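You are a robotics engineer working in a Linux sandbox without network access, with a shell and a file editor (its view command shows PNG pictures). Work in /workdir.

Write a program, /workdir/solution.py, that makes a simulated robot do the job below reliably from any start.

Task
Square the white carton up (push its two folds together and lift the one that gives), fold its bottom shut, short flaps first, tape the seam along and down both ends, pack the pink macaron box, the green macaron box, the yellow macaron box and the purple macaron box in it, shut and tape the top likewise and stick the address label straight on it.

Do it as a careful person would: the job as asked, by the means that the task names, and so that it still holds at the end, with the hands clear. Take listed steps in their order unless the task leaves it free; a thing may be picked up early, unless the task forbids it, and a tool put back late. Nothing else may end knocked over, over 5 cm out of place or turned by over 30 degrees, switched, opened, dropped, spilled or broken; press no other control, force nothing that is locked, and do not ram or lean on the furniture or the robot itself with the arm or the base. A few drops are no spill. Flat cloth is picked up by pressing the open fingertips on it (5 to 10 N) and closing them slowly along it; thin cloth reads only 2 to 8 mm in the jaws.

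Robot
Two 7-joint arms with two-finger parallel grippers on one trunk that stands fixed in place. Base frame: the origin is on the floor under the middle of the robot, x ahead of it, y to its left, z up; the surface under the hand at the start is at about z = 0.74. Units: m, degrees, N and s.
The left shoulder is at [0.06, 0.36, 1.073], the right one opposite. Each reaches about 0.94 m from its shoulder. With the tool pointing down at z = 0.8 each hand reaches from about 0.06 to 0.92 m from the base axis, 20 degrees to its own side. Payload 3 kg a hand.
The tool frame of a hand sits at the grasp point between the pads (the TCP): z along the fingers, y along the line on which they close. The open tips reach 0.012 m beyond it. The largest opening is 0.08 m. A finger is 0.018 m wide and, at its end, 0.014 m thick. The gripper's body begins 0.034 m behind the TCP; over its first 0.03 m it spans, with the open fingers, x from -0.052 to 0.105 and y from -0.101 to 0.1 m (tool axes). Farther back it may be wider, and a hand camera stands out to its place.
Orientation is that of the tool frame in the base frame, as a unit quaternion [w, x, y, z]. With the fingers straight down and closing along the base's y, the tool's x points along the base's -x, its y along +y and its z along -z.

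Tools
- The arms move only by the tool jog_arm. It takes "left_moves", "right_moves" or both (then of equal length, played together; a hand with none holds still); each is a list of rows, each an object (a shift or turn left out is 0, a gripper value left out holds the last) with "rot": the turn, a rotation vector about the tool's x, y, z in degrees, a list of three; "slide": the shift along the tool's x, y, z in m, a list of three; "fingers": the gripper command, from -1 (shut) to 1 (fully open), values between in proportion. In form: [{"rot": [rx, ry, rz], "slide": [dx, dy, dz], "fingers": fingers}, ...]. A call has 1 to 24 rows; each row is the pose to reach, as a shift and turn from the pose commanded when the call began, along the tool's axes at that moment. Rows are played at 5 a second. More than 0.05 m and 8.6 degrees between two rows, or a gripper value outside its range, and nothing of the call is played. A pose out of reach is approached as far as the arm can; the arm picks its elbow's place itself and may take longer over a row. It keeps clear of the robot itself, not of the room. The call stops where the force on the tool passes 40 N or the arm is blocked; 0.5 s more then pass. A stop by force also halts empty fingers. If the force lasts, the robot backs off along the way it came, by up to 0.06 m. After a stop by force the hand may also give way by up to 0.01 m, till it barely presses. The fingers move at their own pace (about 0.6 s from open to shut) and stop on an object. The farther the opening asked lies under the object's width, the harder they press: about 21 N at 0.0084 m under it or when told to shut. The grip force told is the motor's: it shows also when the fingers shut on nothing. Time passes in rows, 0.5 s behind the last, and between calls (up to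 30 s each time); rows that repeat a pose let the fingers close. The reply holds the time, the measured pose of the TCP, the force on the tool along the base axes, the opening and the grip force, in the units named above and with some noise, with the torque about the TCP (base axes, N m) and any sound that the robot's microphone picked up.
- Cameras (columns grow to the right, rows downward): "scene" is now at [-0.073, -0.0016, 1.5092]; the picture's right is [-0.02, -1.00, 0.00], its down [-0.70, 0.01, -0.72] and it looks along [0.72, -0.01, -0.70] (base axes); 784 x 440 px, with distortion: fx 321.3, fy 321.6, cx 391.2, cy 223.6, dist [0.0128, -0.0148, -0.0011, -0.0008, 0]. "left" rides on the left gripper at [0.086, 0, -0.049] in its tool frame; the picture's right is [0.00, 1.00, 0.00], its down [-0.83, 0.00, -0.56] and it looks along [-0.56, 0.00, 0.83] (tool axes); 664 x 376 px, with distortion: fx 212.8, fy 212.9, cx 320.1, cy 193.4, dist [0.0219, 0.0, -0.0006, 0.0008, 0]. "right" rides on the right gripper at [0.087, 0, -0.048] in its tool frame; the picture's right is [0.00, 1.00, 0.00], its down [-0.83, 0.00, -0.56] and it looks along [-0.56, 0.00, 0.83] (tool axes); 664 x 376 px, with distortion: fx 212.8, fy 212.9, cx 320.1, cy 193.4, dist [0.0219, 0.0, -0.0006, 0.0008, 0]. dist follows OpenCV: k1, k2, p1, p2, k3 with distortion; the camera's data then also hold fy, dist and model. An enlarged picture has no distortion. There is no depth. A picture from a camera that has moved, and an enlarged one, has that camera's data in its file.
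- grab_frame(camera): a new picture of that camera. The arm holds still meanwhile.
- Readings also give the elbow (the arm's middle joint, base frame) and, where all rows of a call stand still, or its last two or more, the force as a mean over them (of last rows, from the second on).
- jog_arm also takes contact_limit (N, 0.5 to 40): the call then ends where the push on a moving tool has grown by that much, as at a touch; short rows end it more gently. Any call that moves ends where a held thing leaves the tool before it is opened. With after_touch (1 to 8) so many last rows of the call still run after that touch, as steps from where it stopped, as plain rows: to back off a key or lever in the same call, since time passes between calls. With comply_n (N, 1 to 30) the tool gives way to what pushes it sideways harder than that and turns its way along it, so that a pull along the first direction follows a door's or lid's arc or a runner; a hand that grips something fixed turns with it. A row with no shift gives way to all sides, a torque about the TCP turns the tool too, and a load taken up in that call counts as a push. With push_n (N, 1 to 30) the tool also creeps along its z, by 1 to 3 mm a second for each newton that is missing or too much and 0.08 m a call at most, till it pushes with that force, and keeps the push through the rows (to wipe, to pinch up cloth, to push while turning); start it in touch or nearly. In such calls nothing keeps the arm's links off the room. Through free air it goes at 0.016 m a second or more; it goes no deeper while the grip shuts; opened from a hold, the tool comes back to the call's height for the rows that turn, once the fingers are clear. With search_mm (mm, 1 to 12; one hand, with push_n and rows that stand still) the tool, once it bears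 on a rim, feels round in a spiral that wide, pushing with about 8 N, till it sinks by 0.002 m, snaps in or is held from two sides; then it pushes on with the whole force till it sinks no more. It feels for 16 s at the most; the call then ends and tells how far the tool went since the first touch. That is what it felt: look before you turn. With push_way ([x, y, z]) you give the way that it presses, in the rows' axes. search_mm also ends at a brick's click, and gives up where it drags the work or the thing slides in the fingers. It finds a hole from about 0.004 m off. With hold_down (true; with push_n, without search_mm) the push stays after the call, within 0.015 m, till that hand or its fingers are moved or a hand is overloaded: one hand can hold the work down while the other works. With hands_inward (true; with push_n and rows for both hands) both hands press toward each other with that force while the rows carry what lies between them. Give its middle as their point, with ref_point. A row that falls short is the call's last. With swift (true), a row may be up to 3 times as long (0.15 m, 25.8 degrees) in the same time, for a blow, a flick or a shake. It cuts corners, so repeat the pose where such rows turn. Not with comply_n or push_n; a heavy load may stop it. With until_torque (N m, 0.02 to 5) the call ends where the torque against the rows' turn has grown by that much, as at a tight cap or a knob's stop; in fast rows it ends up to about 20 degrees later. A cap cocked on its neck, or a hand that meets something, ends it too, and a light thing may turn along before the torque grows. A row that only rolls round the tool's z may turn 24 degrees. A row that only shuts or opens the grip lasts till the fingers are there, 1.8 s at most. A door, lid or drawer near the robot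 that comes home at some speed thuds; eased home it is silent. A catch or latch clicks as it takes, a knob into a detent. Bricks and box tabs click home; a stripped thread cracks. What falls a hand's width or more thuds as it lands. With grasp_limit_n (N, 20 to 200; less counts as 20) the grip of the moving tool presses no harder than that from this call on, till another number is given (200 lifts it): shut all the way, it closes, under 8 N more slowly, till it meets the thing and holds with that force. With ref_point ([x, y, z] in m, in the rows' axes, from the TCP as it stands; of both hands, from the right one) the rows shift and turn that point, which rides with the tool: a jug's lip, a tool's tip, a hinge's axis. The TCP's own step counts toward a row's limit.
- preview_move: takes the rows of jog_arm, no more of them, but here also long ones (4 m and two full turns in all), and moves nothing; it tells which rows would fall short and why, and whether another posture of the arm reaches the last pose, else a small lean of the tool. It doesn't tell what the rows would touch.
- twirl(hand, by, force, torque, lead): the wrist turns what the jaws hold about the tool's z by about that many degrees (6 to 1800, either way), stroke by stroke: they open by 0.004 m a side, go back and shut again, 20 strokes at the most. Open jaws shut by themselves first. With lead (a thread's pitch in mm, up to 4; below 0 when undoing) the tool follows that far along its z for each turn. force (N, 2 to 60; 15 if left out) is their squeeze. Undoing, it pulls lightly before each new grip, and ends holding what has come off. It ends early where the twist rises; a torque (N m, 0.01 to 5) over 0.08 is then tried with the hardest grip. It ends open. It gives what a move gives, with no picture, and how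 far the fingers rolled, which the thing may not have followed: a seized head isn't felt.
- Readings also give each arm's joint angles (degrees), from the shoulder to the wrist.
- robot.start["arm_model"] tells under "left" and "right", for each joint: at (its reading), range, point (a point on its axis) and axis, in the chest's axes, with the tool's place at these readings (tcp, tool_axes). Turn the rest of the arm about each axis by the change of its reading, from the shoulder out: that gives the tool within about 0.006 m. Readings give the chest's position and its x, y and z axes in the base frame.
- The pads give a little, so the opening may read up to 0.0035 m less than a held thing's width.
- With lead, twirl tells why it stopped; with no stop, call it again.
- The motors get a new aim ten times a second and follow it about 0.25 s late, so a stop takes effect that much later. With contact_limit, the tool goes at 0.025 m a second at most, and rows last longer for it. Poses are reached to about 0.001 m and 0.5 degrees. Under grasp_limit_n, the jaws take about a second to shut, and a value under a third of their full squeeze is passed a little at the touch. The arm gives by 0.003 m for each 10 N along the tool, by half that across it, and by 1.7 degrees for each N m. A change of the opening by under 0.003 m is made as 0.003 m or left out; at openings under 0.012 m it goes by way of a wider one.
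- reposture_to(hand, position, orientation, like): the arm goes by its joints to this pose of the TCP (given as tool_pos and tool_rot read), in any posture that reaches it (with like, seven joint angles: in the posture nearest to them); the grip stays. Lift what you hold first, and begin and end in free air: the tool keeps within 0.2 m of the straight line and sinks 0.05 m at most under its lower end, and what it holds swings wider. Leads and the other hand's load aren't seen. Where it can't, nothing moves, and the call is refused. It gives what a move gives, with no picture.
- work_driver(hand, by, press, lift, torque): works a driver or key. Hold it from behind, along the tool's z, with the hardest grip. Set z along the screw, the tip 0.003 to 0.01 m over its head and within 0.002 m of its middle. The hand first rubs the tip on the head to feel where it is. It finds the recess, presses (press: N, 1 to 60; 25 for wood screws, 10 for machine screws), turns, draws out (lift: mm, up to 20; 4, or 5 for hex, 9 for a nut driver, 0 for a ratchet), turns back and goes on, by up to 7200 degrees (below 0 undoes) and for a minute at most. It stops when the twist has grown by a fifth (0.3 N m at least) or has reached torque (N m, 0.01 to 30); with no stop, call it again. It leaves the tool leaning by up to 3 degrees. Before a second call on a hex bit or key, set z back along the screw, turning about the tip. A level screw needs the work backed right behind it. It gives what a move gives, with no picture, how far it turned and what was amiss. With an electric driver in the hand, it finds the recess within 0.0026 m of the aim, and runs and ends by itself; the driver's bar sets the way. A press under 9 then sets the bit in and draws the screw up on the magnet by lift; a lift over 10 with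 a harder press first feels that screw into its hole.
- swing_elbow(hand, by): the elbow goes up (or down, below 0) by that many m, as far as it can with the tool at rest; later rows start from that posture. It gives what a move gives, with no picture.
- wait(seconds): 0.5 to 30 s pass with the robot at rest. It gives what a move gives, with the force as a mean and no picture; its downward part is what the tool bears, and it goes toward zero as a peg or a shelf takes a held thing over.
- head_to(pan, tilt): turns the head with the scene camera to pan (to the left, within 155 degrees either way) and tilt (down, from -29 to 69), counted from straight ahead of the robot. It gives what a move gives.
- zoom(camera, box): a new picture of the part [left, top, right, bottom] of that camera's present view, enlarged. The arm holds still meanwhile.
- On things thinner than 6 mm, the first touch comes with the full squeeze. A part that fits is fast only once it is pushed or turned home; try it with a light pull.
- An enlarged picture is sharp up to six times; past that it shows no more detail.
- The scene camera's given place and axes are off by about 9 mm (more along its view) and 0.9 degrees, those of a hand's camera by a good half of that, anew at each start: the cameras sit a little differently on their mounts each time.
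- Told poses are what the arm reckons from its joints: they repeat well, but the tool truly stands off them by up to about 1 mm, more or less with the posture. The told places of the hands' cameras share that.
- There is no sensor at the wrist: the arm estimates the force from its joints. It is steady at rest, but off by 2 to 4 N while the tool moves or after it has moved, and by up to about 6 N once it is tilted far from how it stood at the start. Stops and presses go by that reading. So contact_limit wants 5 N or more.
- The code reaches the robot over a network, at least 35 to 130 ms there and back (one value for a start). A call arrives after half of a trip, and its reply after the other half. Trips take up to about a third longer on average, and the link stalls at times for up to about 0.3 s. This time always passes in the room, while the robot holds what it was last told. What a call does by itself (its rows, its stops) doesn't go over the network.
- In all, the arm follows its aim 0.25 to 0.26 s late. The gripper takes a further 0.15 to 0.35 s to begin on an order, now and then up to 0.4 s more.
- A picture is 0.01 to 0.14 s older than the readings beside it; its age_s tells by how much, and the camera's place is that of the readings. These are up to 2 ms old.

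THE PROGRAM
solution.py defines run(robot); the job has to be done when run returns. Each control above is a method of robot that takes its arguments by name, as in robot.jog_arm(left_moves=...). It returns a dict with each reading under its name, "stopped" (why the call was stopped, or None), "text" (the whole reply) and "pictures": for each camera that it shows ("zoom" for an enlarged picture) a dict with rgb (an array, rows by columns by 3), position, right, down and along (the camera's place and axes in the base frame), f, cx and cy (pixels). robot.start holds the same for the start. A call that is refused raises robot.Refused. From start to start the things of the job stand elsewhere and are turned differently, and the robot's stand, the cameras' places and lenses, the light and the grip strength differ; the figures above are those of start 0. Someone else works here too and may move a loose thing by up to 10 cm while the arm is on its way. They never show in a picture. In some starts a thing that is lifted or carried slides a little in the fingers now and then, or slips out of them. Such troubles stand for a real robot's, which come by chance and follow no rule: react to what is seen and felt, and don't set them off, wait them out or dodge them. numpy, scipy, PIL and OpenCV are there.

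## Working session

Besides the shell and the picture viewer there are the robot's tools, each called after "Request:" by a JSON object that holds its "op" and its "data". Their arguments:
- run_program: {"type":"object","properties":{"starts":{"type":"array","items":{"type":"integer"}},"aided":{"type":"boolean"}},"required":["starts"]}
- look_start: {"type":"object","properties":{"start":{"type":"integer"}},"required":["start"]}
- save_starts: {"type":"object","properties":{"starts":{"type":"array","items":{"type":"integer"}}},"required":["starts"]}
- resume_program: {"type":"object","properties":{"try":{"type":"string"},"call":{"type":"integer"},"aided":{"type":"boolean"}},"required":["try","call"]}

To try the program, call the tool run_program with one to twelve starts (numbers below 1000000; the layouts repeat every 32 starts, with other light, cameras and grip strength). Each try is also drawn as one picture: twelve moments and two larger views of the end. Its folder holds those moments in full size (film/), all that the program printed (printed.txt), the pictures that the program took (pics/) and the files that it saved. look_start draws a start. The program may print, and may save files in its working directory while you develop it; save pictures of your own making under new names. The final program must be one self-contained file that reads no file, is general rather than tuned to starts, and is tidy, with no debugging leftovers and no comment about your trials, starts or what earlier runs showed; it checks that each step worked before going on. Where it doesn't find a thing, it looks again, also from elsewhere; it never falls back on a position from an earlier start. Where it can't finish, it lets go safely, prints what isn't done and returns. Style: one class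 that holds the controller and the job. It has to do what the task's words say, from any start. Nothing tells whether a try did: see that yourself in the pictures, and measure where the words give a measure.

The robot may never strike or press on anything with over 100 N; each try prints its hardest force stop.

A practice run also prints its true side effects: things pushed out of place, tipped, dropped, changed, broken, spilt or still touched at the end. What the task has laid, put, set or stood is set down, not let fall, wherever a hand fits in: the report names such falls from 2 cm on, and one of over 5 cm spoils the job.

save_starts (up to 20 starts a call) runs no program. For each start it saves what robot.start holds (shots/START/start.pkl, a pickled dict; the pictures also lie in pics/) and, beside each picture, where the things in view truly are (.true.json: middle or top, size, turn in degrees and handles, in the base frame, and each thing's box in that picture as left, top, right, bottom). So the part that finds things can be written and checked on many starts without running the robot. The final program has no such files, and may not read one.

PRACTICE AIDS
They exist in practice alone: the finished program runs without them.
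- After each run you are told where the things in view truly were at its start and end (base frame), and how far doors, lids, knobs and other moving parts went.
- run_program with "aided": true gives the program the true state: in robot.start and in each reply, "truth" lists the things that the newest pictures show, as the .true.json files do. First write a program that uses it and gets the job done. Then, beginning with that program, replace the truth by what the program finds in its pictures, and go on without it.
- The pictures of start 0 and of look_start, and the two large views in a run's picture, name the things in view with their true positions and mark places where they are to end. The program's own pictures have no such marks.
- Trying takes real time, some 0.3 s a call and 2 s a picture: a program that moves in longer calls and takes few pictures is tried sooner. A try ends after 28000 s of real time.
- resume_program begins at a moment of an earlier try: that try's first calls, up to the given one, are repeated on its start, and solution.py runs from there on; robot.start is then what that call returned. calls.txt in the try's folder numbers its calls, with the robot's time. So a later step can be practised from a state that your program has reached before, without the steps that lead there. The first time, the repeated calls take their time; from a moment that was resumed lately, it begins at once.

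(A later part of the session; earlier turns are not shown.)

```bash
cd /workdir/dev; cat head.py geo.py
```

```text
"""Squares a flat carton up, tapes its bottom, packs four macaron boxes, tapes its top and labels it."""
import re
from itertools import product

import cv2
import numpy as np
from scipy.optimize import least_squares
from scipy.spatial.transform import Rotation

LEFT, RIGHT = HANDS = 'left', 'right'
SIDE = {LEFT: 1, RIGHT: -1}
CAMERAS = 'scene', LEFT, RIGHT
X, Y, Z = np.eye(3)

TABLE = 0.74
TIP, FINGER = 0.012, 0.009  # a fingertip's reach beyond the TCP, and half of its width
HAND_CORNERS = np.array([(x, side * y, z) for side in (-1, 1) for x, y, depths in (
    (-0.02, 0.101, (-0.034, -0.107)), (0.02, 0.101, (-0.034, -0.107)),
    (0.108, 0.013, (-0.047, -0.08)), (-0.052, 0.017, (-0.044, -0.081))) for z in depths])
PARK_JOINTS = [16, -14, -9, 125, 8, 67, -86]
TAPING_JOINTS = [-2, 16, 3, 114, 110, 88, 59]  # from here the right arm's joints have range for the whole seam

# The carton: panels from crease to crease, and where the flaps hinge when it stands.
LENGTH, WIDTH, HEIGHT, CARD, FLAP, SLOT = 0.23, 0.16, 0.111, 0.0035, 0.0818, 0.002
END_HINGE, SIDE_HINGE = (LENGTH + CARD) / 2, (WIDTH + CARD) / 2
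FLAT_HALF = np.array([HEIGHT / 2 + FLAP, (LENGTH + WIDTH) / 2])
STANDING_HALF = np.array([END_HINGE, SIDE_HINGE])
RIM_BOTTOM_UP, RIM_UPRIGHT = TABLE + 0.1915, TABLE + 0.1128

BOX = np.array([0.138, 0.047, 0.045])
BOXES = 'pink', 'green', 'yellow', 'purple'
REACHING_GRIP = 0.007, (0, -7, 7, -15, 15, -22, 22, -28, 28)  # the depth, and the rolls to choose from, for a far box

# The tape gun's own axes: to its nose, to its blade's side, and along the axle of its roll.
HANDLE, HANDLE_MIDDLE = np.array([0.13, 0.0203, 0.028]), np.array([-0.088, -0.0165, 0.0])
GUN_ROLLER, ROLLER_RADIUS = np.array([0.1415, -0.0505, 0.0]), 0.0127
GUN_LEVEL = TABLE + 0.029
GUN_TOE = np.array([0.154, -0.063, TABLE - GUN_LEVEL])  # the corner of its nose that is the last to leave the table
GUN_TAIL = np.array([-0.133, HANDLE_MIDDLE[1], 0.0])  # near the end of its handle
TAIL = 0.05  # how far the tape runs down an end wall: just short of half-way

LABEL_LENGTH, LABEL_WIDTH, LABEL_LEVEL = 0.114, 0.076, TABLE + 0.075
STRIPE = 0.015, 0.066  # the red band that is printed across the label

# The hand's camera shows a held thing's slide along the fingers, and its swing between the pads, to within so much.
SURE_WITHIN = np.array([0, 0, 0.004, 0, 2.4, 0])

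# Hues as the log of red and of blue over green, in white light.
HUES = dict(white=(0, 0), wood=(0.19, -0.28), pink=(0.4, 0.1), green=(-0.12, -0.38), yellow=(0.14, -0.72),
            purple=(0.2, 0.36), red=(0.8, -0.08), tape=(0.42, -0.82))


def vec(*parts):
    return np.array(parts, float)


def unit(v):
    return v / np.linalg.norm(v)


def between(first, last, part):
    return first + (last - first) * part


def sin(degrees):
    return np.sin(np.radians(degrees))


def cos(degrees):
    return np.cos(np.radians(degrees))


def heading(degrees):
    return vec(cos(degrees), sin(degrees), 0)


def azimuth(v):
    return np.degrees(np.arctan2(v[1], v[0]))


def wrap(degrees, period=360):
    return (degrees + period / 2) % period - period / 2


def turn(axis, degrees):
    return Rotation.from_rotvec(unit(axis) * np.radians(degrees)).as_matrix()


def turn_between(first, second):
    """The rotation vector, in degrees and in the first frame's axes, that leads to the second frame."""
    return np.degrees(Rotation.from_matrix(first.T @ second).as_rotvec())


def tool_axes(fingers, camera):
    """Tool axes with the fingers pointing one way and the hand's camera towards another."""
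    z = unit(fingers)
    y = unit(np.cross(z, camera))
    return np.column_stack([np.cross(y, z), y, z])


def leaning(outward, degrees):
    """Tool axes that point down, with the wrist leaning outward and the camera on that side."""
    return tool_axes(-Z * cos(degrees) - outward * sin(degrees), outward)


def rectangle_gap(points, centre, yaw, half):
    """How far the nearest of the points lies outside a rectangle on the table; negative inside."""
    local = np.abs((points - centre) @ turn(Z, yaw))[:, :2] - half
    return (np.linalg.norm(np.maximum(local, 0), axis=1) + np.minimum(local.max(axis=1), 0)).min()


def outline(centre, yaw, half):
    """Points all round a rectangle on the table."""
    steps = np.linspace(-1, 1, 15)
    ring = [(u, v, 0) for s in steps for u, v in ((s, -1), (s, 1), (-1, s), (1, s))]
    return centre + (np.array(ring) * [*half, 0]) @ turn(Z, yaw).T


# A solid is a list of blocks (centre, axes, half sizes). A state begins with x, y and yaw.

def set_down(state, blocks):
    """The solid made of blocks (centre, yaw, size) that are given in a thing's own level frame."""
    frame = turn(Z, state[2])
    return [(vec(*state[:2], TABLE) + frame @ centre, turn(Z, state[2] + yaw), vec(*size) / 2)
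            for centre, yaw, size in blocks]


def flat_solid(state):
    """The upper face of the flat carton: a short and a long panel, each with its two flaps."""
    blocks = []
    for middle, length, height in ((LENGTH / 2, WIDTH, HEIGHT - 2 * CARD), (-WIDTH / 2, LENGTH, HEIGHT)):
        blocks.append(((0, middle, 0.0126), 0, (height, length + CARD, 0)))
        blocks += [((side * (height + FLAP) / 2, middle, 0.0126), 0, (FLAP, length - 2 * SLOT, 0)) for side in (-1, 1)]
    solid = set_down(state, blocks)
    slope, crease = turn(heading(state[2]), -2), solid[0][0] - solid[0][1][:, 1] * WIDTH / 2
    return [(crease + slope @ (centre - crease), slope @ axes, half) for centre, axes, half in solid[:3]] + solid[3:]


def carton_solid(state, rim):
    """The standing carton. Its state goes on with its skew and the angles of its two short and two long flaps."""
    along, across, solid = heading(state[2]), heading(state[2] + 90 + state[3]), []
    walls = [(across, along * side * END_HINGE, WIDTH, rim - CARD) for side in (-1, 1)]
    walls += [(along, across * side * SIDE_HINGE, LENGTH, rim) for side in (-1, 1)]
    for (run, offset, length, level), angle in zip(walls, state[4:]):
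        foot, outward = vec(*state[:2], 0) + offset, unit(offset - run * (offset @ run))
        to_edge = Z * cos(angle) - outward * sin(angle)
        solid.append((foot + Z * (TABLE + level) / 2, np.column_stack([run, outward, Z]),
                      vec(length + CARD, CARD, level - TABLE) / 2))
        solid.append((foot + Z * level + to_edge * FLAP / 2, np.column_stack([run, np.cross(to_edge, run), to_edge]),
                      vec(length - 2 * SLOT, CARD, FLAP) / 2))
    return solid


def box_solid(state):
    """A box. If it lies on something, its state goes on with its height over the table, its pitch and its roll."""
    lift, pitch, roll = state[3:] if len(state) > 3 else (0, 0, 0)
    return [(vec(*state[:2], TABLE + BOX[2] / 2 + lift), turn(Z, state[2]) @ turn(Y, pitch) @ turn(X, roll), BOX / 2)]


def gun_solid(state):
    """The red parts of the tape gun: its handle, and the hub of its roll."""
    hub = [((0.034, 0.0105, 0.054), yaw, (0.0724, 0.0194, 0)) for yaw in range(0, 180, 30)]
    return set_down(state, [(HANDLE_MIDDLE + Z * (GUN_LEVEL - TABLE), 0, HANDLE), *hub])


def overturned_gun_solid(state):
    """What shows red of a gun that lies with its side plate up: the handle, and a sliver of the hub."""
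    (centre, axes, half), sliver = set_down(state, [((-0.094, -HANDLE_MIDDLE[1], 0.0215), 0, (0.114, *HANDLE[1:])),
                                                    ((0.036, -0.0325, 0.05), 0, (0.052, 0.016, 0))])
    return [(centre, axes @ turn(Y, -3), half), sliver]


def label_solid(state):
    return set_down(state, [((0, 0, LABEL_LEVEL - TABLE), 0, (LABEL_LENGTH + 0.0025, LABEL_WIDTH + 0.0015, 0))])


# For each loose thing: its solid, its colour, the yaws it may have, and how wide a gap its print leaves in the colour.
LOOKS = {'flat': (flat_solid, 'white', range(-40, 41, 8), 0), 'gun': (gun_solid, 'red', range(-60, 61, 8), 0),
         'label': (label_solid, 'paper', range(-50, 51, 10), 0.02),
         **{name: (box_solid, name, range(-90, 90, 10), 0.06) for name in BOXES}}


def grid(x_reach, y_reach, step):
    xs, ys = (np.arange(-reach, reach + 1e-6, step) for reach in (x_reach, y_reach))
    return np.array([(x, y, 0) for x in xs for y in ys])


def surest(finds):
    """Of several finds (state, share), the one that the pictures bear out best."""
    return max(finds, key=lambda find: find[1])


def displaced(pose, change):
    """A pose (position, axes) after a shift and a turn, in degrees, about the origin."""
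    rotation = Rotation.from_rotvec(np.radians(change[3:])).as_matrix()
    return rotation @ pose[0] + change[:3], rotation @ pose[1]


def first_hits(solid, eye, points):
    """How far beyond each point the ray from the eye first meets the solid."""
    centres, axes, halves = map(np.array, zip(*solid))
    ranges = np.linalg.norm(points - eye, axis=1)
    rays = np.einsum('pi,bij->pbj', (points - eye) / ranges[:, None], axes) + 1e-12
    middle, margin = np.einsum('bi,bij->bj', centres - eye, axes) / rays, (halves + 1e-5) / np.abs(rays)
    entering, leaving = (middle - margin).max(axis=2), (middle + margin).min(axis=2)
    return np.where(entering < leaving, entering, np.inf).min(axis=1) - ranges


def on_blocks(solid, owners, spots):
    centres, axes, halves = (np.array(column)[owners] for column in zip(*solid))
    return centres + np.einsum('pij,pj->pi', axes, spots * halves)


def contour(solid, eye, spacing):
    """Samples of the solid's outline as seen from the eye: their block, spot on it, direction and outward direction."""
    samples = []
    for owner, (_, axes, half) in enumerate(solid):
        for axis in range(3):
            count = int(2 * half[axis] / spacing + 0.4)
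            corners = [(u, v) for u in (1, -1)[:1 + (half[axis - 2] > 0)] for v in (1, -1)[:1 + (half[axis - 1] > 0)]]
            samples += [(owner, np.roll([(2 * index + 1) / count - 1, *corner], axis), axes[:, axis])
                        for index in range(count) for corner in corners]
    owners, spots, runs = map(np.array, zip(*samples))
    points = on_blocks(solid, owners, spots)
    outward = np.cross(runs, points - eye)
    outward /= np.linalg.norm(outward, axis=1, keepdims=True) + 1e-12
    outward *= np.sign(np.sum(outward * (points - on_blocks(solid, owners, 0 * spots)), axis=1, keepdims=True))
    inner, outer, farther = (first_hits(solid, eye, points + outward * step) for step in (-0.0003, 0.0003, 0.005))
    seen = (np.abs(inner) < 0.004) & (outer > 0.03) & (farther > 0.03)
    return owners[seen], spots[seen], runs[seen], outward[seen]


def hue_and_brightness(rgb):
    smooth = cv2.GaussianBlur(rgb.astype(np.float32), (0, 0), 0.6) + 6
    return np.log(smooth[..., ::2] / smooth[..., 1:2]), smooth.mean(axis=2)


def colour_cast(rgb):
    """The hue that white has in a picture that shows much of both white and wood."""
    step, hues = 0.01, hue_and_brightness(rgb)[0].reshape(-1, 2)
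    edges = np.arange(-0.8, 0.8, step)
    whites = cv2.GaussianBlur(np.histogram2d(*hues.T, bins=[edges, edges])[0], (0, 0), 2)
    woods = np.roll(whites, [round(-part / step) for part in HUES['wood']], (0, 1))
    return edges[list(np.unravel_index((whites * woods).argmax(), whites.shape))] + step / 2


def tones(rgb, cast):
    """Each pixel's hue and brightness, freed of the camera's cast and balanced on the wood in view."""
    hue, brightness = hue_and_brightness(rgb)
    hue -= np.float32(cast)
    wood = np.linalg.norm(hue - HUES['wood'], axis=2) < 0.12
    if wood.mean() < 0.03:
        return np.dstack([hue, brightness / np.median(brightness)])
    balanced = hue - np.median(hue[wood], axis=0) + np.float32(HUES['wood'])
    return np.dstack([balanced, brightness / np.median(brightness[wood])])


def likeness(tone, colour):
    """How surely pixels are of one colour rather than of the others, from 0 to 1. Paper is a bright white."""
    if colour == 'paper':
        return likeness(tone, 'white') * np.clip((tone[..., 2] - 0.8) / 0.4, 0, 1)
    closeness = {name: np.exp(-np.linalg.norm(tone[..., :2] - np.float32(hue), axis=-1) / 0.04)
                 for name, hue in HUES.items()}
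    return closeness[colour] / sum(closeness.values())


def sample(image, pixels):
    """The image's values at an array of pixels; NaN outside."""
    flat = pixels.reshape(-1, 2).astype(np.float32)
    rows = np.resize(flat, (len(flat) // 1024 + 1, 1024, 2))
    values = cv2.remap(image, rows, None, cv2.INTER_LINEAR, borderValue=(np.nan,) * 3)
    return values.reshape(-1, *image.shape[2:])[:len(flat)].reshape(pixels.shape[:-1] + image.shape[2:])
```

```bash
cd /workdir/dev; cat ctl.py see.py
```

```text
class Packer:
    """The controller of both arms and the packing job."""

    def __init__(self, robot):
        self.robot = robot
        self.readings = robot.start
        self.aim = {hand: self.measured(hand) for hand in HANDS}
        self.sounds = []
        self.things = {}  # name: (centre, yaw) as last seen
        self.table_edge, self.table_back, self.table_side = None, None, -1.0  # x, x and y; a wall stands at the side
        self.centre, self.yaw, self.rim = None, None, RIM_BOTTOM_UP  # the standing carton
        self.unpacked = list(BOXES)
        self.fallen = {}  # for things that slipped out of the fingers: (height, tilt) of how they lie
        self.snags = []  # where the fingers were stopped on their way down to a box
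        self.carton_views = []
        self.held = None  # the gun or a box, while a hand holds it
        self.gun_home = None  # (centre, axes) from where the gun was taken
        self.lane = 0.0  # how far to the left of the seam the tape gun is steered
        self.mounts, self.corrections = {}, {}  # for each camera: what is said of it, and how it truly sits from there

    # ------------------------------------------------------------------ controller

    def call(self, control, **arguments):
        reply = getattr(self.robot, control)(**arguments)
        if 'left_tool_pos' in reply:
            self.readings = reply
        self.sounds += re.findall(r'heard:(.*)', reply['text'])
        return reply

    def heard(self, sound):
        return any(sound in line for line in self.sounds)

    def measured(self, hand):
        w, x, y, z = self.readings[hand + '_tool_rot']
        return vec(*self.readings[hand + '_tool_pos']), Rotation.from_quat([x, y, z, w]).as_matrix()

    def opening(self, hand):
        return self.readings[hand + '_opening']

    def force(self, hand):
        return vec(*self.readings[hand + '_contact_force'])

    @staticmethod
    def require(condition, trouble):
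        if not condition:
            raise RuntimeError(trouble)

    def interpolate(self, ways, speed, spin, gently):
        """Rows of (position, axes, opening) that take the hands through their waypoints in step."""
        rows = {hand: [] for hand in ways}
        last = {hand: self.aim[hand] for hand in ways}
        for index in range(max(map(len, ways.values()))):
            legs, count = {}, 1
            for hand, way in ways.items():
                position, axes, opening = (*way[min(index, len(way) - 1)], None)[:3]
                shift, twist = position - last[hand][0], turn_between(last[hand][1], axes)
                legs[hand] = (*last[hand], shift, np.radians(twist), opening)
                last[hand] = position, axes
                seconds = max(np.linalg.norm(shift) / speed, np.linalg.norm(twist) / spin)
                count = max(count, int(np.ceil(5 * seconds * (np.pi / 2 if gently else 1) - 1e-6)))
            parts = np.arange(1, count + 1) / count
            if gently:
                parts = (1 - np.cos(np.pi * parts)) / 2
            for hand, (position, axes, shift, twist, opening) in legs.items():
                rows[hand] += [(position + shift * part, axes @ Rotation.from_rotvec(twist * part).as_matrix(), opening)
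                               for part in parts]
        return rows

    def jog_row(self, hand, position, axes, opening):
        origin, base = self.aim[hand]
        row = {'slide': (base.T @ (position - origin)).tolist(), 'rot': turn_between(base, axes).tolist()}
        if opening is not None:
            row['fingers'] = float(np.clip(opening / 0.04 - 1, -1, 1))
        return row

    def note_arrival(self, hand, position, axes):
        """Keeps the aim true where the arm stayed behind by more than it gives; tells whether it came near enough."""
        reached = self.measured(hand)
        lag = np.linalg.norm(reached[0] - position)
        self.aim[hand] = reached if lag > 0.006 + 0.0005 * np.linalg.norm(self.force(hand)) else (position, axes)
        return lag < 0.03 and np.linalg.norm(turn_between(reached[1], axes)) < 8

    def rows_played(self, reply, part):
        """A row that an arm cannot quite reach may end a call early."""
        def distance(count):
            return sum(np.linalg.norm(self.measured(hand)[0] - way[count - 1][0]) for hand, way in part.items())

        short_rows = map(int, re.findall(r'row (\d+):[^)]*?short by', reply['text']))
        return min([max(map(len, part.values())), *short_rows], key=distance)

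    def move(self, left=(), right=(), speed=0.22, spin=41, hold=0.0, gently=False, may_stop=False, **options):
        """Moves through waypoints (position, axes[, opening]); tells whether the last one was reached.

        After an unlooked-for stop by force the hands feel their way on: a jolt does not come again, an obstacle does.
        """
        ways = {hand: way for hand, way in zip(HANDS, (left, right)) if len(way)}
        rows = {hand: way + way[-1:] * round(5 * hold)
                for hand, way in self.interpolate(ways, speed, spin, gently).items()}
        while any(rows.values()):
            part, before = {hand: way[:24] for hand, way in rows.items()}, dict(self.aim)
            moves = {hand + '_moves': [self.jog_row(hand, *row) for row in way] for hand, way in part.items()}
            reply = self.call('jog_arm', **moves, **options)
            trouble, played = reply['stopped'], self.rows_played(reply, part)
            for hand, way in part.items():
                if not self.note_arrival(hand, *way[played - 1][:2]):
                    trouble = trouble or f'the {hand} hand fell short of its goal'
            if trouble:
                self.aim = {hand: self.measured(hand) for hand in HANDS}
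                if 'left the tool' in trouble:
                    self.held = None
                if may_stop or 'contact_limit' in options or 'passed its limit' not in trouble:
                    self.require(may_stop, trouble)
                    return False
                options['contact_limit'], played = 25, int(re.search(r'row (\d+)', trouble)[1]) - 1
                rows = {hand: rows.get(hand, [before[hand]] * 24) for hand in HANDS}
            rows = self.interpolate({hand: way[played:] for hand, way in rows.items()}, speed, spin, False)
        return True

    def move_one(self, hand, *way, **options):
        return self.move(**{hand: way}, **options)

    def move_both(self, pairs, **options):
        return self.move([pair[0] for pair in pairs], [pair[1] for pair in pairs], **options)

    def shifted(self, hand, shift, opening=None):
        position, axes = self.aim[hand]
        return position + shift, axes, opening

    def set_fingers(self, hand, opening, **options):
        return self.move_one(hand, self.shifted(hand, 0, opening), **options)

    @staticmethod
    def park_pose(hand):
        return vec(0.54, 0.28 * SIDE[hand], TABLE + 0.39), leaning(Y * SIDE[hand], 10), 0.08

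    def park(self, *hands):
        """Takes hands up and aside, where they hide nothing, look at the table's middle and sit well."""
        hands = hands or HANDS
        ways = {}
        for hand in hands:
            position, axes = self.aim[hand]
            ways[hand] = [self.hovering(hand, self.shifted(hand, 0), max(0, self.rim + 0.13 - position[2]))]
            if np.linalg.norm(turn_between(axes, self.park_pose(hand)[1])) < 115:
                ways[hand].append(self.park_pose(hand))
        self.move(**ways, may_stop=True)
        for hand in hands:
            cramped = np.abs(vec(*self.readings[hand + '_joint angles']) - PARK_JOINTS).max() > 12
            if cramped or np.linalg.norm(self.aim[hand][0] - self.park_pose(hand)[0]) > 0.005:
                self.take_posture(hand, self.park_pose(hand), PARK_JOINTS)

    def take_posture(self, hand, pose, joints):
        x, y, z, w = Rotation.from_matrix(pose[1]).as_quat().tolist()
        self.call('reposture_to', hand=hand, position=pose[0].tolist(), orientation=[w, x, y, z], like=joints)
        self.aim[hand] = self.measured(hand)

    # ------------------------------------------------------------------ cameras

    def note_camera(self, camera):
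        """Notes a camera's lens and cast, and how it is said to sit: on its hand's tool frame, or in the base frame."""
        view = self.call('grab_frame', camera=camera)['pictures'][camera]
        (origin, base), axes = self.carrier(camera), np.column_stack([view['right'], view['down'], view['along']])
        self.mounts[camera] = dict(place=base.T @ (view['position'] - origin), axes=base.T @ axes, f=view['f'],
                                   middle=vec(view['cx'], view['cy']), size=vec(*view['rgb'].shape[1::-1]),
                                   cast=colour_cast(view['rgb']))

    def carrier(self, camera):
        return self.measured(camera) if camera in HANDS else (np.zeros(3), np.eye(3))

    def picture(self, camera, points=None):
        """An undistorted picture, enlarged on the given points."""
        mount, (origin, base) = self.mounts[camera], self.carrier(camera)
        low, high = np.zeros(2), mount['size']
        if points is not None:
            local = ((points - origin) @ base - mount['place']) @ mount['axes']
            pixels = mount['f'] * local[:, :2] / np.maximum(local[:, 2:], 0.01) + mount['middle']
            low = np.clip(pixels.min(axis=0), 0, mount['size'] - 60)
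            high = np.clip(pixels.max(axis=0), low + 60, mount['size'])
        view = self.call('zoom', camera=camera, box=[int(edge) for edge in (*low, *high)])['pictures']['zoom']
        return dict(view, camera=camera, tones=tones(view['rgb'], mount['cast']))

    def eye(self, view):
        """Where the camera truly was, and its axes."""
        shift, twist = self.corrections[view['camera']].reshape(2, 3)
        axes = np.column_stack([view['right'], view['down'], view['along']])
        return view['position'] + axes @ shift, axes @ Rotation.from_rotvec(np.radians(twist)).as_matrix()

    def project(self, view, points):
        position, axes = self.eye(view)
        local = (points - position) @ axes
        return view['f'] * local[..., :2] / np.maximum(local[..., 2:], 0.005) + (view['cx'], view['cy'])

    def colour_at(self, view, colour, points):
        return np.nan_to_num(likeness(sample(view['tones'], self.project(view, points)), colour))

    def search(self, model, colour, state, views, shifts, yaws, step, fill=0.0):
        """The state, among shifts and yaws, whose outline best parts a colour from its surroundings."""
        maps = []
        for view in views:
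            pixel = np.linalg.norm(model(state)[0][0] - view['position']) / view['f']
            size = 2 * int(min(fill / pixel, 120) / 2) + 1
            filled = cv2.morphologyEx(likeness(view['tones'], colour), cv2.MORPH_CLOSE, np.ones((size, size), np.uint8))
            maps.append(cv2.GaussianBlur(filled, (0, 0), 0.3 * step / pixel))
        best = -np.inf, state
        for yaw in yaws:
            turned = vec(*state[:2], yaw, *state[3:])
            solid, contrasts = model(turned), []
            for view, colour_map in zip(views, maps):
                owners, spots, _, outward = contour(solid, self.eye(view)[0], 0.015)
                points = on_blocks(solid, owners, spots) + shifts[:, None]
                inside, outside = (sample(colour_map, self.project(view, points + outward * side * 0.7 * step))
                                   for side in (-1, 1))
                contrasts.append(np.nan_to_num(inside - outside))
            scores = np.hstack(contrasts).mean(axis=1)
            if scores.max() > best[0]:
                turned[:2] += shifts[scores.argmax(), :2]
                best = scores.max(), turned
        return best[1]

    def match_edges(self, solid, colour, view, reach):
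        """For each outline sample in view, the strongest edge within reach that has the colour on its inner side."""
        position = self.eye(view)[0]
        owners, spots, runs, outward = contour(solid, position, 0.006)
        points = on_blocks(solid, owners, spots)
        pixels = self.project(view, points)
        tangents = self.project(view, points + runs * 0.001) - pixels
        tangents /= np.linalg.norm(tangents, axis=1, keepdims=True)
        normals = tangents[:, ::-1] * (1, -1)
        scale = np.sum((self.project(view, points + outward * 0.001) - pixels) * normals, axis=1) / 0.001
        normals, scale = normals * np.sign(scale)[:, None], np.abs(scale)
        shown = np.isfinite(sample(view['tones'], pixels)[:, 0])
        if not shown.any():
            return None
        owners, spots, pixels, tangents, normals, scale = (
            part[shown] for part in (owners, spots, pixels, tangents, normals, scale))
        width = np.maximum(reach * scale, 2)[:, None]
        steps = np.arange(-int(width.max()) - 4, int(width.max()) + 4.1, 0.5)
        lines = pixels[:, None] + normals[:, None] * steps[:, None]
        profiles = np.mean([sample(view['tones'], lines + tangents[:, None] * aside)
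                            for aside in (-3, -1.5, 0, 1.5, 3)], axis=0)
        alike, inner, outer = likeness(profiles, colour), profiles[:, 3:-7], profiles[:, 7:-3]
        jump = outer - inner
        change = np.hypot(np.linalg.norm(jump[..., :2], axis=2), jump[..., 2] / (outer + inner)[..., 2])
        strength, steps = np.nan_to_num(change * alike[:, :-10] * (1 - 0.5 * alike[:, 10:])), steps[5:-5]
        peaks = np.zeros_like(strength)
        peaks[:, 1:-1] = strength[:, 1:-1] * (change[:, 1:-1] >= np.maximum(change[:, :-2], change[:, 2:]))
        best = (np.minimum(peaks, 0.3) * np.exp(-(steps / width) ** 2) * (np.abs(steps) <= width)).argmax(axis=1)
        weights = np.clip(peaks[np.arange(len(best)), best] / 0.1 - 0.15, 0, 1) * (best > 0)
        return dict(view=view, owners=owners, spots=spots, normals=normals / scale[:, None], weights=weights,
                    found=pixels + normals * steps[best, None])

    def misfits(self, solid, match):
        """How far, in metres, the outline lies from the edges that were matched to it."""
        pixels = self.project(match['view'], on_blocks(solid, match['owners'], match['spots']))
        return np.sum((pixels - match['found']) * match['normals'], axis=1)

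    def fit(self, model, colour, guess, spread, views, reaches, head_start=0.0):
        """Refines a state on the pictures' edges; also tells what share of the outline they bear out."""
        state, share = guess + head_start, 0.0
        for reach in reaches:
            matches = [match for view in views if (match := self.match_edges(model(state), colour, view, reach))]
            if not matches:
                return state, 0.0

            def residuals(deviations):
                solid = model(guess + deviations * spread)
                misfit = np.concatenate([self.misfits(solid, match) for match in matches]) / (0.25 * reach)
                return np.concatenate([weights * np.sign(misfit) * np.sqrt(np.log1p(misfit ** 2)), deviations])

            weights = np.concatenate([match['weights'] for match in matches])
            solved = least_squares(residuals, (state - guess) / spread, method='lm', ftol=1e-4, xtol=1e-4)
            state = guess + spread * solved.x
            solid = model(state)
            close = np.abs(np.concatenate([self.misfits(solid, match) for match in matches])) < 0.0015
            share = np.mean(weights * close)
        return state, share
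```

```bash
cd /workdir/dev; cat find.py
```

```text
    def locate(self, look, views, guess, reach, spread=()):
        """The state of a thing within reach of a guess, and the share of its outline that the pictures bear out."""
        model, colour, yaws, fill = look
        state = self.search(model, colour, guess, views, grid(*reach, 0.01), yaws, 0.012, fill)
        near_yaws = state[2] + np.arange(-9, 10, 3)
        state = self.search(model, colour, state, views, grid(0.02, 0.02, 0.004), near_yaws, 0.005, fill)
        return self.fit(model, colour, state, vec(0.02, 0.02, 10, *spread), views, (0.01, 0.006, 0.003, 0.002))

    def views_of(self, centre, reach, cameras, top=TABLE + 0.08):
        ring = outline(centre * [1, 1, 0], 0, reach)
        return [self.picture(camera, np.vstack([ring + Z * TABLE, ring + Z * top])) for camera in cameras]

    # ------------------------------------------------------------------ finding things

    def look_out(self, hands, middle, aside, bearing, height=0.38):
        """Takes hands to either side of a place, with their cameras at a bearing from them."""
        self.move(**{hand: [(middle + Y * aside * SIDE[hand] + Z * (TABLE + height),
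                             leaning(heading(bearing * SIDE[hand]), 0), 0.08)] for hand in hands})

    def idle_hands(self):
        return [hand for hand in HANDS
                if np.linalg.norm(self.aim[hand][0] - self.park_pose(hand)[0]) < 0.02 and self.opening(hand) > 0.07]

    def note_thing(self, name, state):
        self.things[name] = vec(*state[:2], 0), state[2]
        if name in self.fallen:
            centre, axes, _ = box_solid(state)[0]
            self.fallen[name] = centre[2] - TABLE - BOX[2] / 2, axes @ turn(Z, -state[2])

    def look_for(self, name, views, guess, reach):
        """A loose thing's state, and the share of it that shows.

        Once fallen, a box may lie askew on something, and the gun on its back.
        """
        flat, share = self.locate(LOOKS[name], views, guess, reach)
        if name not in self.fallen or share > 0.85:
            return flat, share
        if name == 'gun':
            turned, overturned = (self.locate((model, 'red', range(-180, 180, 10), 0), views, guess, reach)
                                  for model in (gun_solid, overturned_gun_solid))
            return (vec(*overturned[0], 0, 0, 180), overturned[1]) if overturned[1] > turned[1] else turned
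        to_eye = views[-1]['position'] - vec(*flat[:2], TABLE + BOX[2] / 2)
        guesses = [vec(*(flat[:2] + to_eye[:2] / to_eye[2] * lift), flat[2], lift, pitch, 0)
                   for lift, pitch in ((0.025, -20), (0.025, 20), (0.045, 0))]
        spread, reaches = vec(0.02, 0.02, 10, 0.015, 12, 10), (0.02, 0.012, 0.006, 0.003, 0.002)
        askew = surest(self.fit(box_solid, name, guess, spread, views, reaches) for guess in guesses)
        return askew if askew[1] > share + 0.1 and askew[0][3] > 0.004 else (flat, share)

    def scan_table(self, names):
        """Searches the whole table for things, from the head and with the parked hands, from place after place."""
        hands, finds = self.idle_hands(), {name: [] for name in names}
        for x, y, bearing, least in ((0.55, 0.38, 160, 0.55), (0.68, 0.3, 100, 0.45), (0.62, 0.4, 60, 0.28)):
            views = {hand: self.views_of(vec(0.68, 0.33 * SIDE[hand], 0), (0.27, 0.38), ['scene']) for hand in HANDS}
            if hands:
                self.look_out(hands, X * x, y, bearing)
                for hand in hands:
                    views[hand].append(self.picture(hand))
                self.park(*hands)
            for name in list(finds):
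                finds[name] += [self.look_for(name, views[hand], vec(0.68, lane * SIDE[hand], 0), (0.25, 0.17))
                                for hand in HANDS for lane in (0.16, 0.48)]
                state, share = surest(finds[name])
                if share > least:
                    self.note_thing(name, state)
                    del finds[name]
            if not finds:
                return
        self.require(False, 'these things are not to be seen: ' + ', '.join(finds))

    def sight(self, name, cameras, least):
        """Looks for a thing round its last place, and notes where it is if enough of it shows."""
        centre = self.things[name][0]
        views = self.views_of(centre, (0.22, 0.3) if name == 'flat' else (0.2, 0.2), cameras)
        state, share = self.look_for(name, views, centre, (0.12, 0.12))
        if share > least:
            self.note_thing(name, state)
        return share > least

    def find_thing(self, name, least=0.6):
        if not self.sight(name, ['scene'], least):
            self.scan_table([name])

    def has_moved(self, name, hands, cameras=None):
        """Looks at a thing once more just before the hands go down to it."""
        centre, yaw = self.things[name]
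        if not self.sight(name, cameras or hands, 0.38):
            self.park(*hands)
            self.scan_table([name])
            return True
        return np.linalg.norm(self.things[name][0] - centre) > 0.015 or abs(wrap(self.things[name][1] - yaw, 180)) > 8

    def calibrate(self, least):
        """Learns how the three cameras truly sit, from views of the flat carton; tells whether these agree.

        The hands' cameras err least, so the fit begins with the head's camera swung to see the carton where they do.
        """
        def model(state):
            self.corrections = dict(zip(CAMERAS, state[3:].reshape(3, 6)))
            return flat_solid(state)

        self.corrections, self.things['flat'] = dict.fromkeys(CAMERAS, np.zeros(6)), (vec(0.65, 0, 0), 0)
        self.find_thing('flat', least)
        centre = self.things['flat'][0]
        views = self.views_of(centre, (0.2, 0.25), CAMERAS)
        for ahead, *stance in ((0.055, 0.2, 40, 0.33), (-0.13, 0.15, 160, 0.33), (-0.03, 0.13, 110, 0.15)):
            self.look_out(HANDS, centre + X * ahead, *stance)
            views += self.views_of(centre, (0.2, 0.25), HANDS)
        self.park()
        by_head, by_hands = (self.locate(LOOKS['flat'], some, centre, (0.1, 0.1))[0] for some in (views[:1], views[1:]))
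        eye, axes = self.eye(views[0])
        swing = np.degrees(np.cross(*(unit(vec(*state[:2], TABLE) - eye) @ axes for state in (by_head, by_hands))))
        spread = np.concatenate([(0.05, 0.05, 10), np.repeat([0.007, 0.7, 0.004, 0.4, 0.004, 0.4], 3)])
        state, share = self.fit(model, 'white', vec(*by_hands, *np.zeros(18)), spread, views,
                                (0.025, 0.015, 0.008, 0.004, 0.002, 0.002), vec(0, 0, 0, 0, 0, 0, *swing, *np.zeros(12)))
        self.note_thing('flat', state)
        return share > 0.6 and not self.has_moved('flat', HANDS, ['scene'])

    def measure_table(self):
        """Notes where the table's top begins, and where it ends on the right."""
        view, = self.views_of(vec(0.65, -0.3, 0), (0.35, 0.55), ['scene'])
        depths, sides = np.arange(0.28, 0.7, 0.004), np.arange(-0.85, -0.4, 0.004)
        points = np.array([[(x, y, TABLE) for y in np.arange(-0.45, 0.2, 0.01)] for x in depths])
        brightness = np.nan_to_num(sample(view['tones'], self.project(view, points))[..., 2], nan=9)
        lights_up = np.quantile(brightness[4:] - brightness[:-4], 0.4, axis=1) > 0.15
        self.require(lights_up.any(), 'the table is not to be seen')
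        self.table_edge = depths[4:][lights_up].min() + 0.004
        points = np.array([[(self.table_edge + x, y, TABLE) for x in np.arange(0.04, 0.5, 0.01)] for y in sides])
        wooden = self.colour_at(view, 'wood', points).mean(axis=1) > 0.35
        self.require(wooden.any(), 'the end of the table is not to be seen')
        self.table_side = sides[wooden].min()

    def measure_depth(self):
        """Notes how far back the middle of the table is bare."""
        view, = self.views_of(vec(0.8, 0, 0), (0.2, 0.2), ['scene'])
        depths = np.arange(0.7, 1, 0.004)
        points = np.array([[(x, y, TABLE) for y in np.arange(-0.12, 0.16, 0.01)] for x in depths])
        bare = self.colour_at(view, 'wood', points).mean(axis=1) > 0.75
        self.table_back = depths[bare].max(initial=self.table_edge + 0.4)

    def survey(self):
        self.park()
        self.call('head_to', pan=0, tilt=47)
        for camera in CAMERAS:
            self.note_camera(camera)
        self.require(any(map(self.calibrate, (0.25, 0.5, 1))), 'the cameras do not agree on the flat carton')
        self.measure_table()
        self.measure_depth()
        self.scan_table(['gun', 'label', *BOXES])

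    def sight_carton(self, flaps):
        """The state of the standing carton, if enough of it shows from where the cameras are."""
        look = lambda state: carton_solid(state, self.rim), 'white', self.yaw + np.arange(-24, 25, 8), 0
        self.carton_views = self.views_of(self.centre, (0.22, 0.22), CAMERAS, self.rim + FLAP)
        guess, spread = vec(*self.centre[:2], self.yaw, 0, *flaps), (3, 10, 10, 10, 10)
        state, share = surest(self.locate(look, self.carton_views, guess, (reach, reach), spread)
                              for reach in (0.02, 0.12))
        return state if share > 0.38 else None

    def find_carton(self, short, long):
        """Finds the standing carton; tells whether it is there with its short and long flaps at about these angles."""
        flaps, hands = vec(short, short, long, long), self.idle_hands()
        state = self.sight_carton(flaps)
        for ahead, bearing in ((0.04, 60), (-0.08, 130)):
            if state is None and hands:
                self.look_out(hands, self.centre + X * ahead, 0.26, bearing)
                state = self.sight_carton(flaps)
                self.park(*hands)
        if state is None:
            return False
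        self.centre, self.yaw = vec(*state[:2], 0), state[2]
        return np.abs(state[4:] - flaps).max() < 22

    def colour_share(self, views, colour, points):
        return np.max([self.colour_at(view, colour, np.array(points)) for view in views], axis=0).mean()

    def seam_is_taped(self):
        top = [self.on_carton(along, across, self.rim + CARD / 2)
               for along in np.linspace(-0.1, 0.1, 21) for across in (-0.01, 0.01)]
        end = [self.on_carton(-END_HINGE - CARD / 2, across, self.rim - down)
               for down in (0.012, 0.02, 0.028) for across in (-0.01, 0.01)]
        return all(self.colour_share(self.carton_views, 'tape', points) > 0.7 for points in (top, end))

    def box_is_inside(self, name):
        lids = [self.on_carton(along, across, TABLE + 2 * CARD + BOX[2])
                for along, across, _ in grid(LENGTH / 2, WIDTH / 2, 0.003)]
        return self.colour_share(self.carton_views, name, lids) > 0.025

    def find_stripe(self, views, place, slope):
        """The yaw, against the carton's, of a label near a place, judged by its red stripe; None if none shows."""
        def stripe(state):
            return [(vec(state[0], state[1], state[3]), turn(Z, state[2]) @ turn(Y, state[4]), vec(*STRIPE, 0) / 2)]

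        look = stripe, 'red', self.yaw + np.arange(-40, 41, 8), 0.008
        state, share = self.locate(look, views, vec(*place[:2], 0, place[2], slope), (0.06, 0.06), (0.004, 5))
        return state[2] - self.yaw if share > 0.25 else None

    # ------------------------------------------------------------------ holding things

    def take_hold(self, hand, name, grasp, squeeze):
        """Shuts the fingers on a box or the gun's handle, at a grasp (point, axes) in the thing's own frame."""
        middle, size = (HANDLE_MIDDLE, HANDLE) if name == 'gun' else (np.zeros(3), BOX)
        self.set_fingers(hand, 0, grasp_limit_n=squeeze)
        if abs(self.opening(hand) - size[1]) > 0.011:
            return False
        (position, axes), (point, tool) = self.aim[hand], grasp
        level = turn(Z, azimuth(axes @ tool.T @ X))
        self.held = dict(hand=hand, name=name, pose=(-tool.T @ point, tool.T), home=(position - level @ point, level),
                         middle=middle, size=size)
        state, share = self.seen_in_fingers()
        self.held['misjudged'] = np.clip(state, -SURE_WITHIN, SURE_WITHIN) * (share > 0.4)
        return True

    def seen_in_fingers(self):
        """The held thing's shift and turn in the tool frame, as the hand's camera shows them, and how much shows."""
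        held = self.held
        (position, axes), views = self.measured(held['hand']), [self.picture(held['hand'])]

        def block(state):
            centre, own_axes = displaced(held['pose'], state)
            return [(position + axes @ (centre + own_axes @ held['middle']), axes @ own_axes, held['size'] / 2)]

        spread, reaches = vec(1e-5, 0.002, 0.01, 1, 10, 1), (0.012, 0.008, 0.005, 0.003, 0.002, 0.001)
        return surest(self.fit(block, LOOKS[held['name']][1], vec(0, 0, 0, 0, pitch, 0), spread, views, reaches)
                      for pitch in (0, -16, 16))

    def still_holds(self):
        if self.held and self.opening(self.held['hand']) < self.held['size'][1] / 2:
            self.held = None
        return self.held is not None

    def allow_for_slip(self):
        """Follows the held thing if it has slid or swung between the pads; tells whether it sits nearly as it did."""
        self.require(self.still_holds(), 'a held thing slipped out of the fingers')
        state, share = self.seen_in_fingers()
        slip = (state - self.held['misjudged']) * (SURE_WITHIN > 0)
        if share > 0.4 and (np.abs(slip) > 0.7 * SURE_WITHIN).any():
            self.held['pose'] = displaced(self.held['pose'], slip)
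        return share > 0.4 and (np.abs(slip) <= 2.5 * SURE_WITHIN).all()

    def unless_dropped(self, work, *arguments):
        """Does work with a thing in the hand; tells whether it stayed there till it was let go."""
        name, hand = self.held['name'], self.held['hand']
        try:
            work(*arguments)
        except RuntimeError:
            if self.still_holds():
                raise
            self.things[name], self.fallen[name] = (self.aim[hand][0] * [1, 1, 0], self.things[name][1]), (0, np.eye(3))
            return False
        return True

    def holding(self, centre, own_axes):
        """The hand's pose that puts the held thing at a pose."""
        offset, axes_in_tool = self.held['pose']
        axes = own_axes @ axes_in_tool.T
        return centre - axes @ offset, axes, None

    def release(self, opening, back):
        hand = self.held['hand']
        self.set_fingers(hand, opening, hold=0.4)
        self.held = None
        self.move_one(hand, self.shifted(hand, -back * self.aim[hand][1][:, 2]), speed=0.06)

    def put_down(self, centre, own_axes, lift):
        """Carries the held thing over a place on the table, and lowers it till it stands."""
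        hand = self.held['hand']
        self.move_one(hand, *(self.hovering(hand, self.holding(centre, own_axes), height) for height in (lift, 0.09)),
                      speed=0.14, spin=35, gently=True)
        self.allow_for_slip()
        self.move_one(hand, self.holding(centre + Z * 0.035, own_axes), speed=0.05)
        standing = self.holding(centre - Z * 0.002, own_axes)
        for _ in range(3):
            self.move_one(hand, standing, contact_limit=8, may_stop=True)
            self.require(self.still_holds(), 'a held thing slipped out of the fingers')
            if self.aim[hand][0][2] < standing[0][2] + 0.008:
                break
        self.release(self.held['size'][1] + 0.03, 0.05)
```

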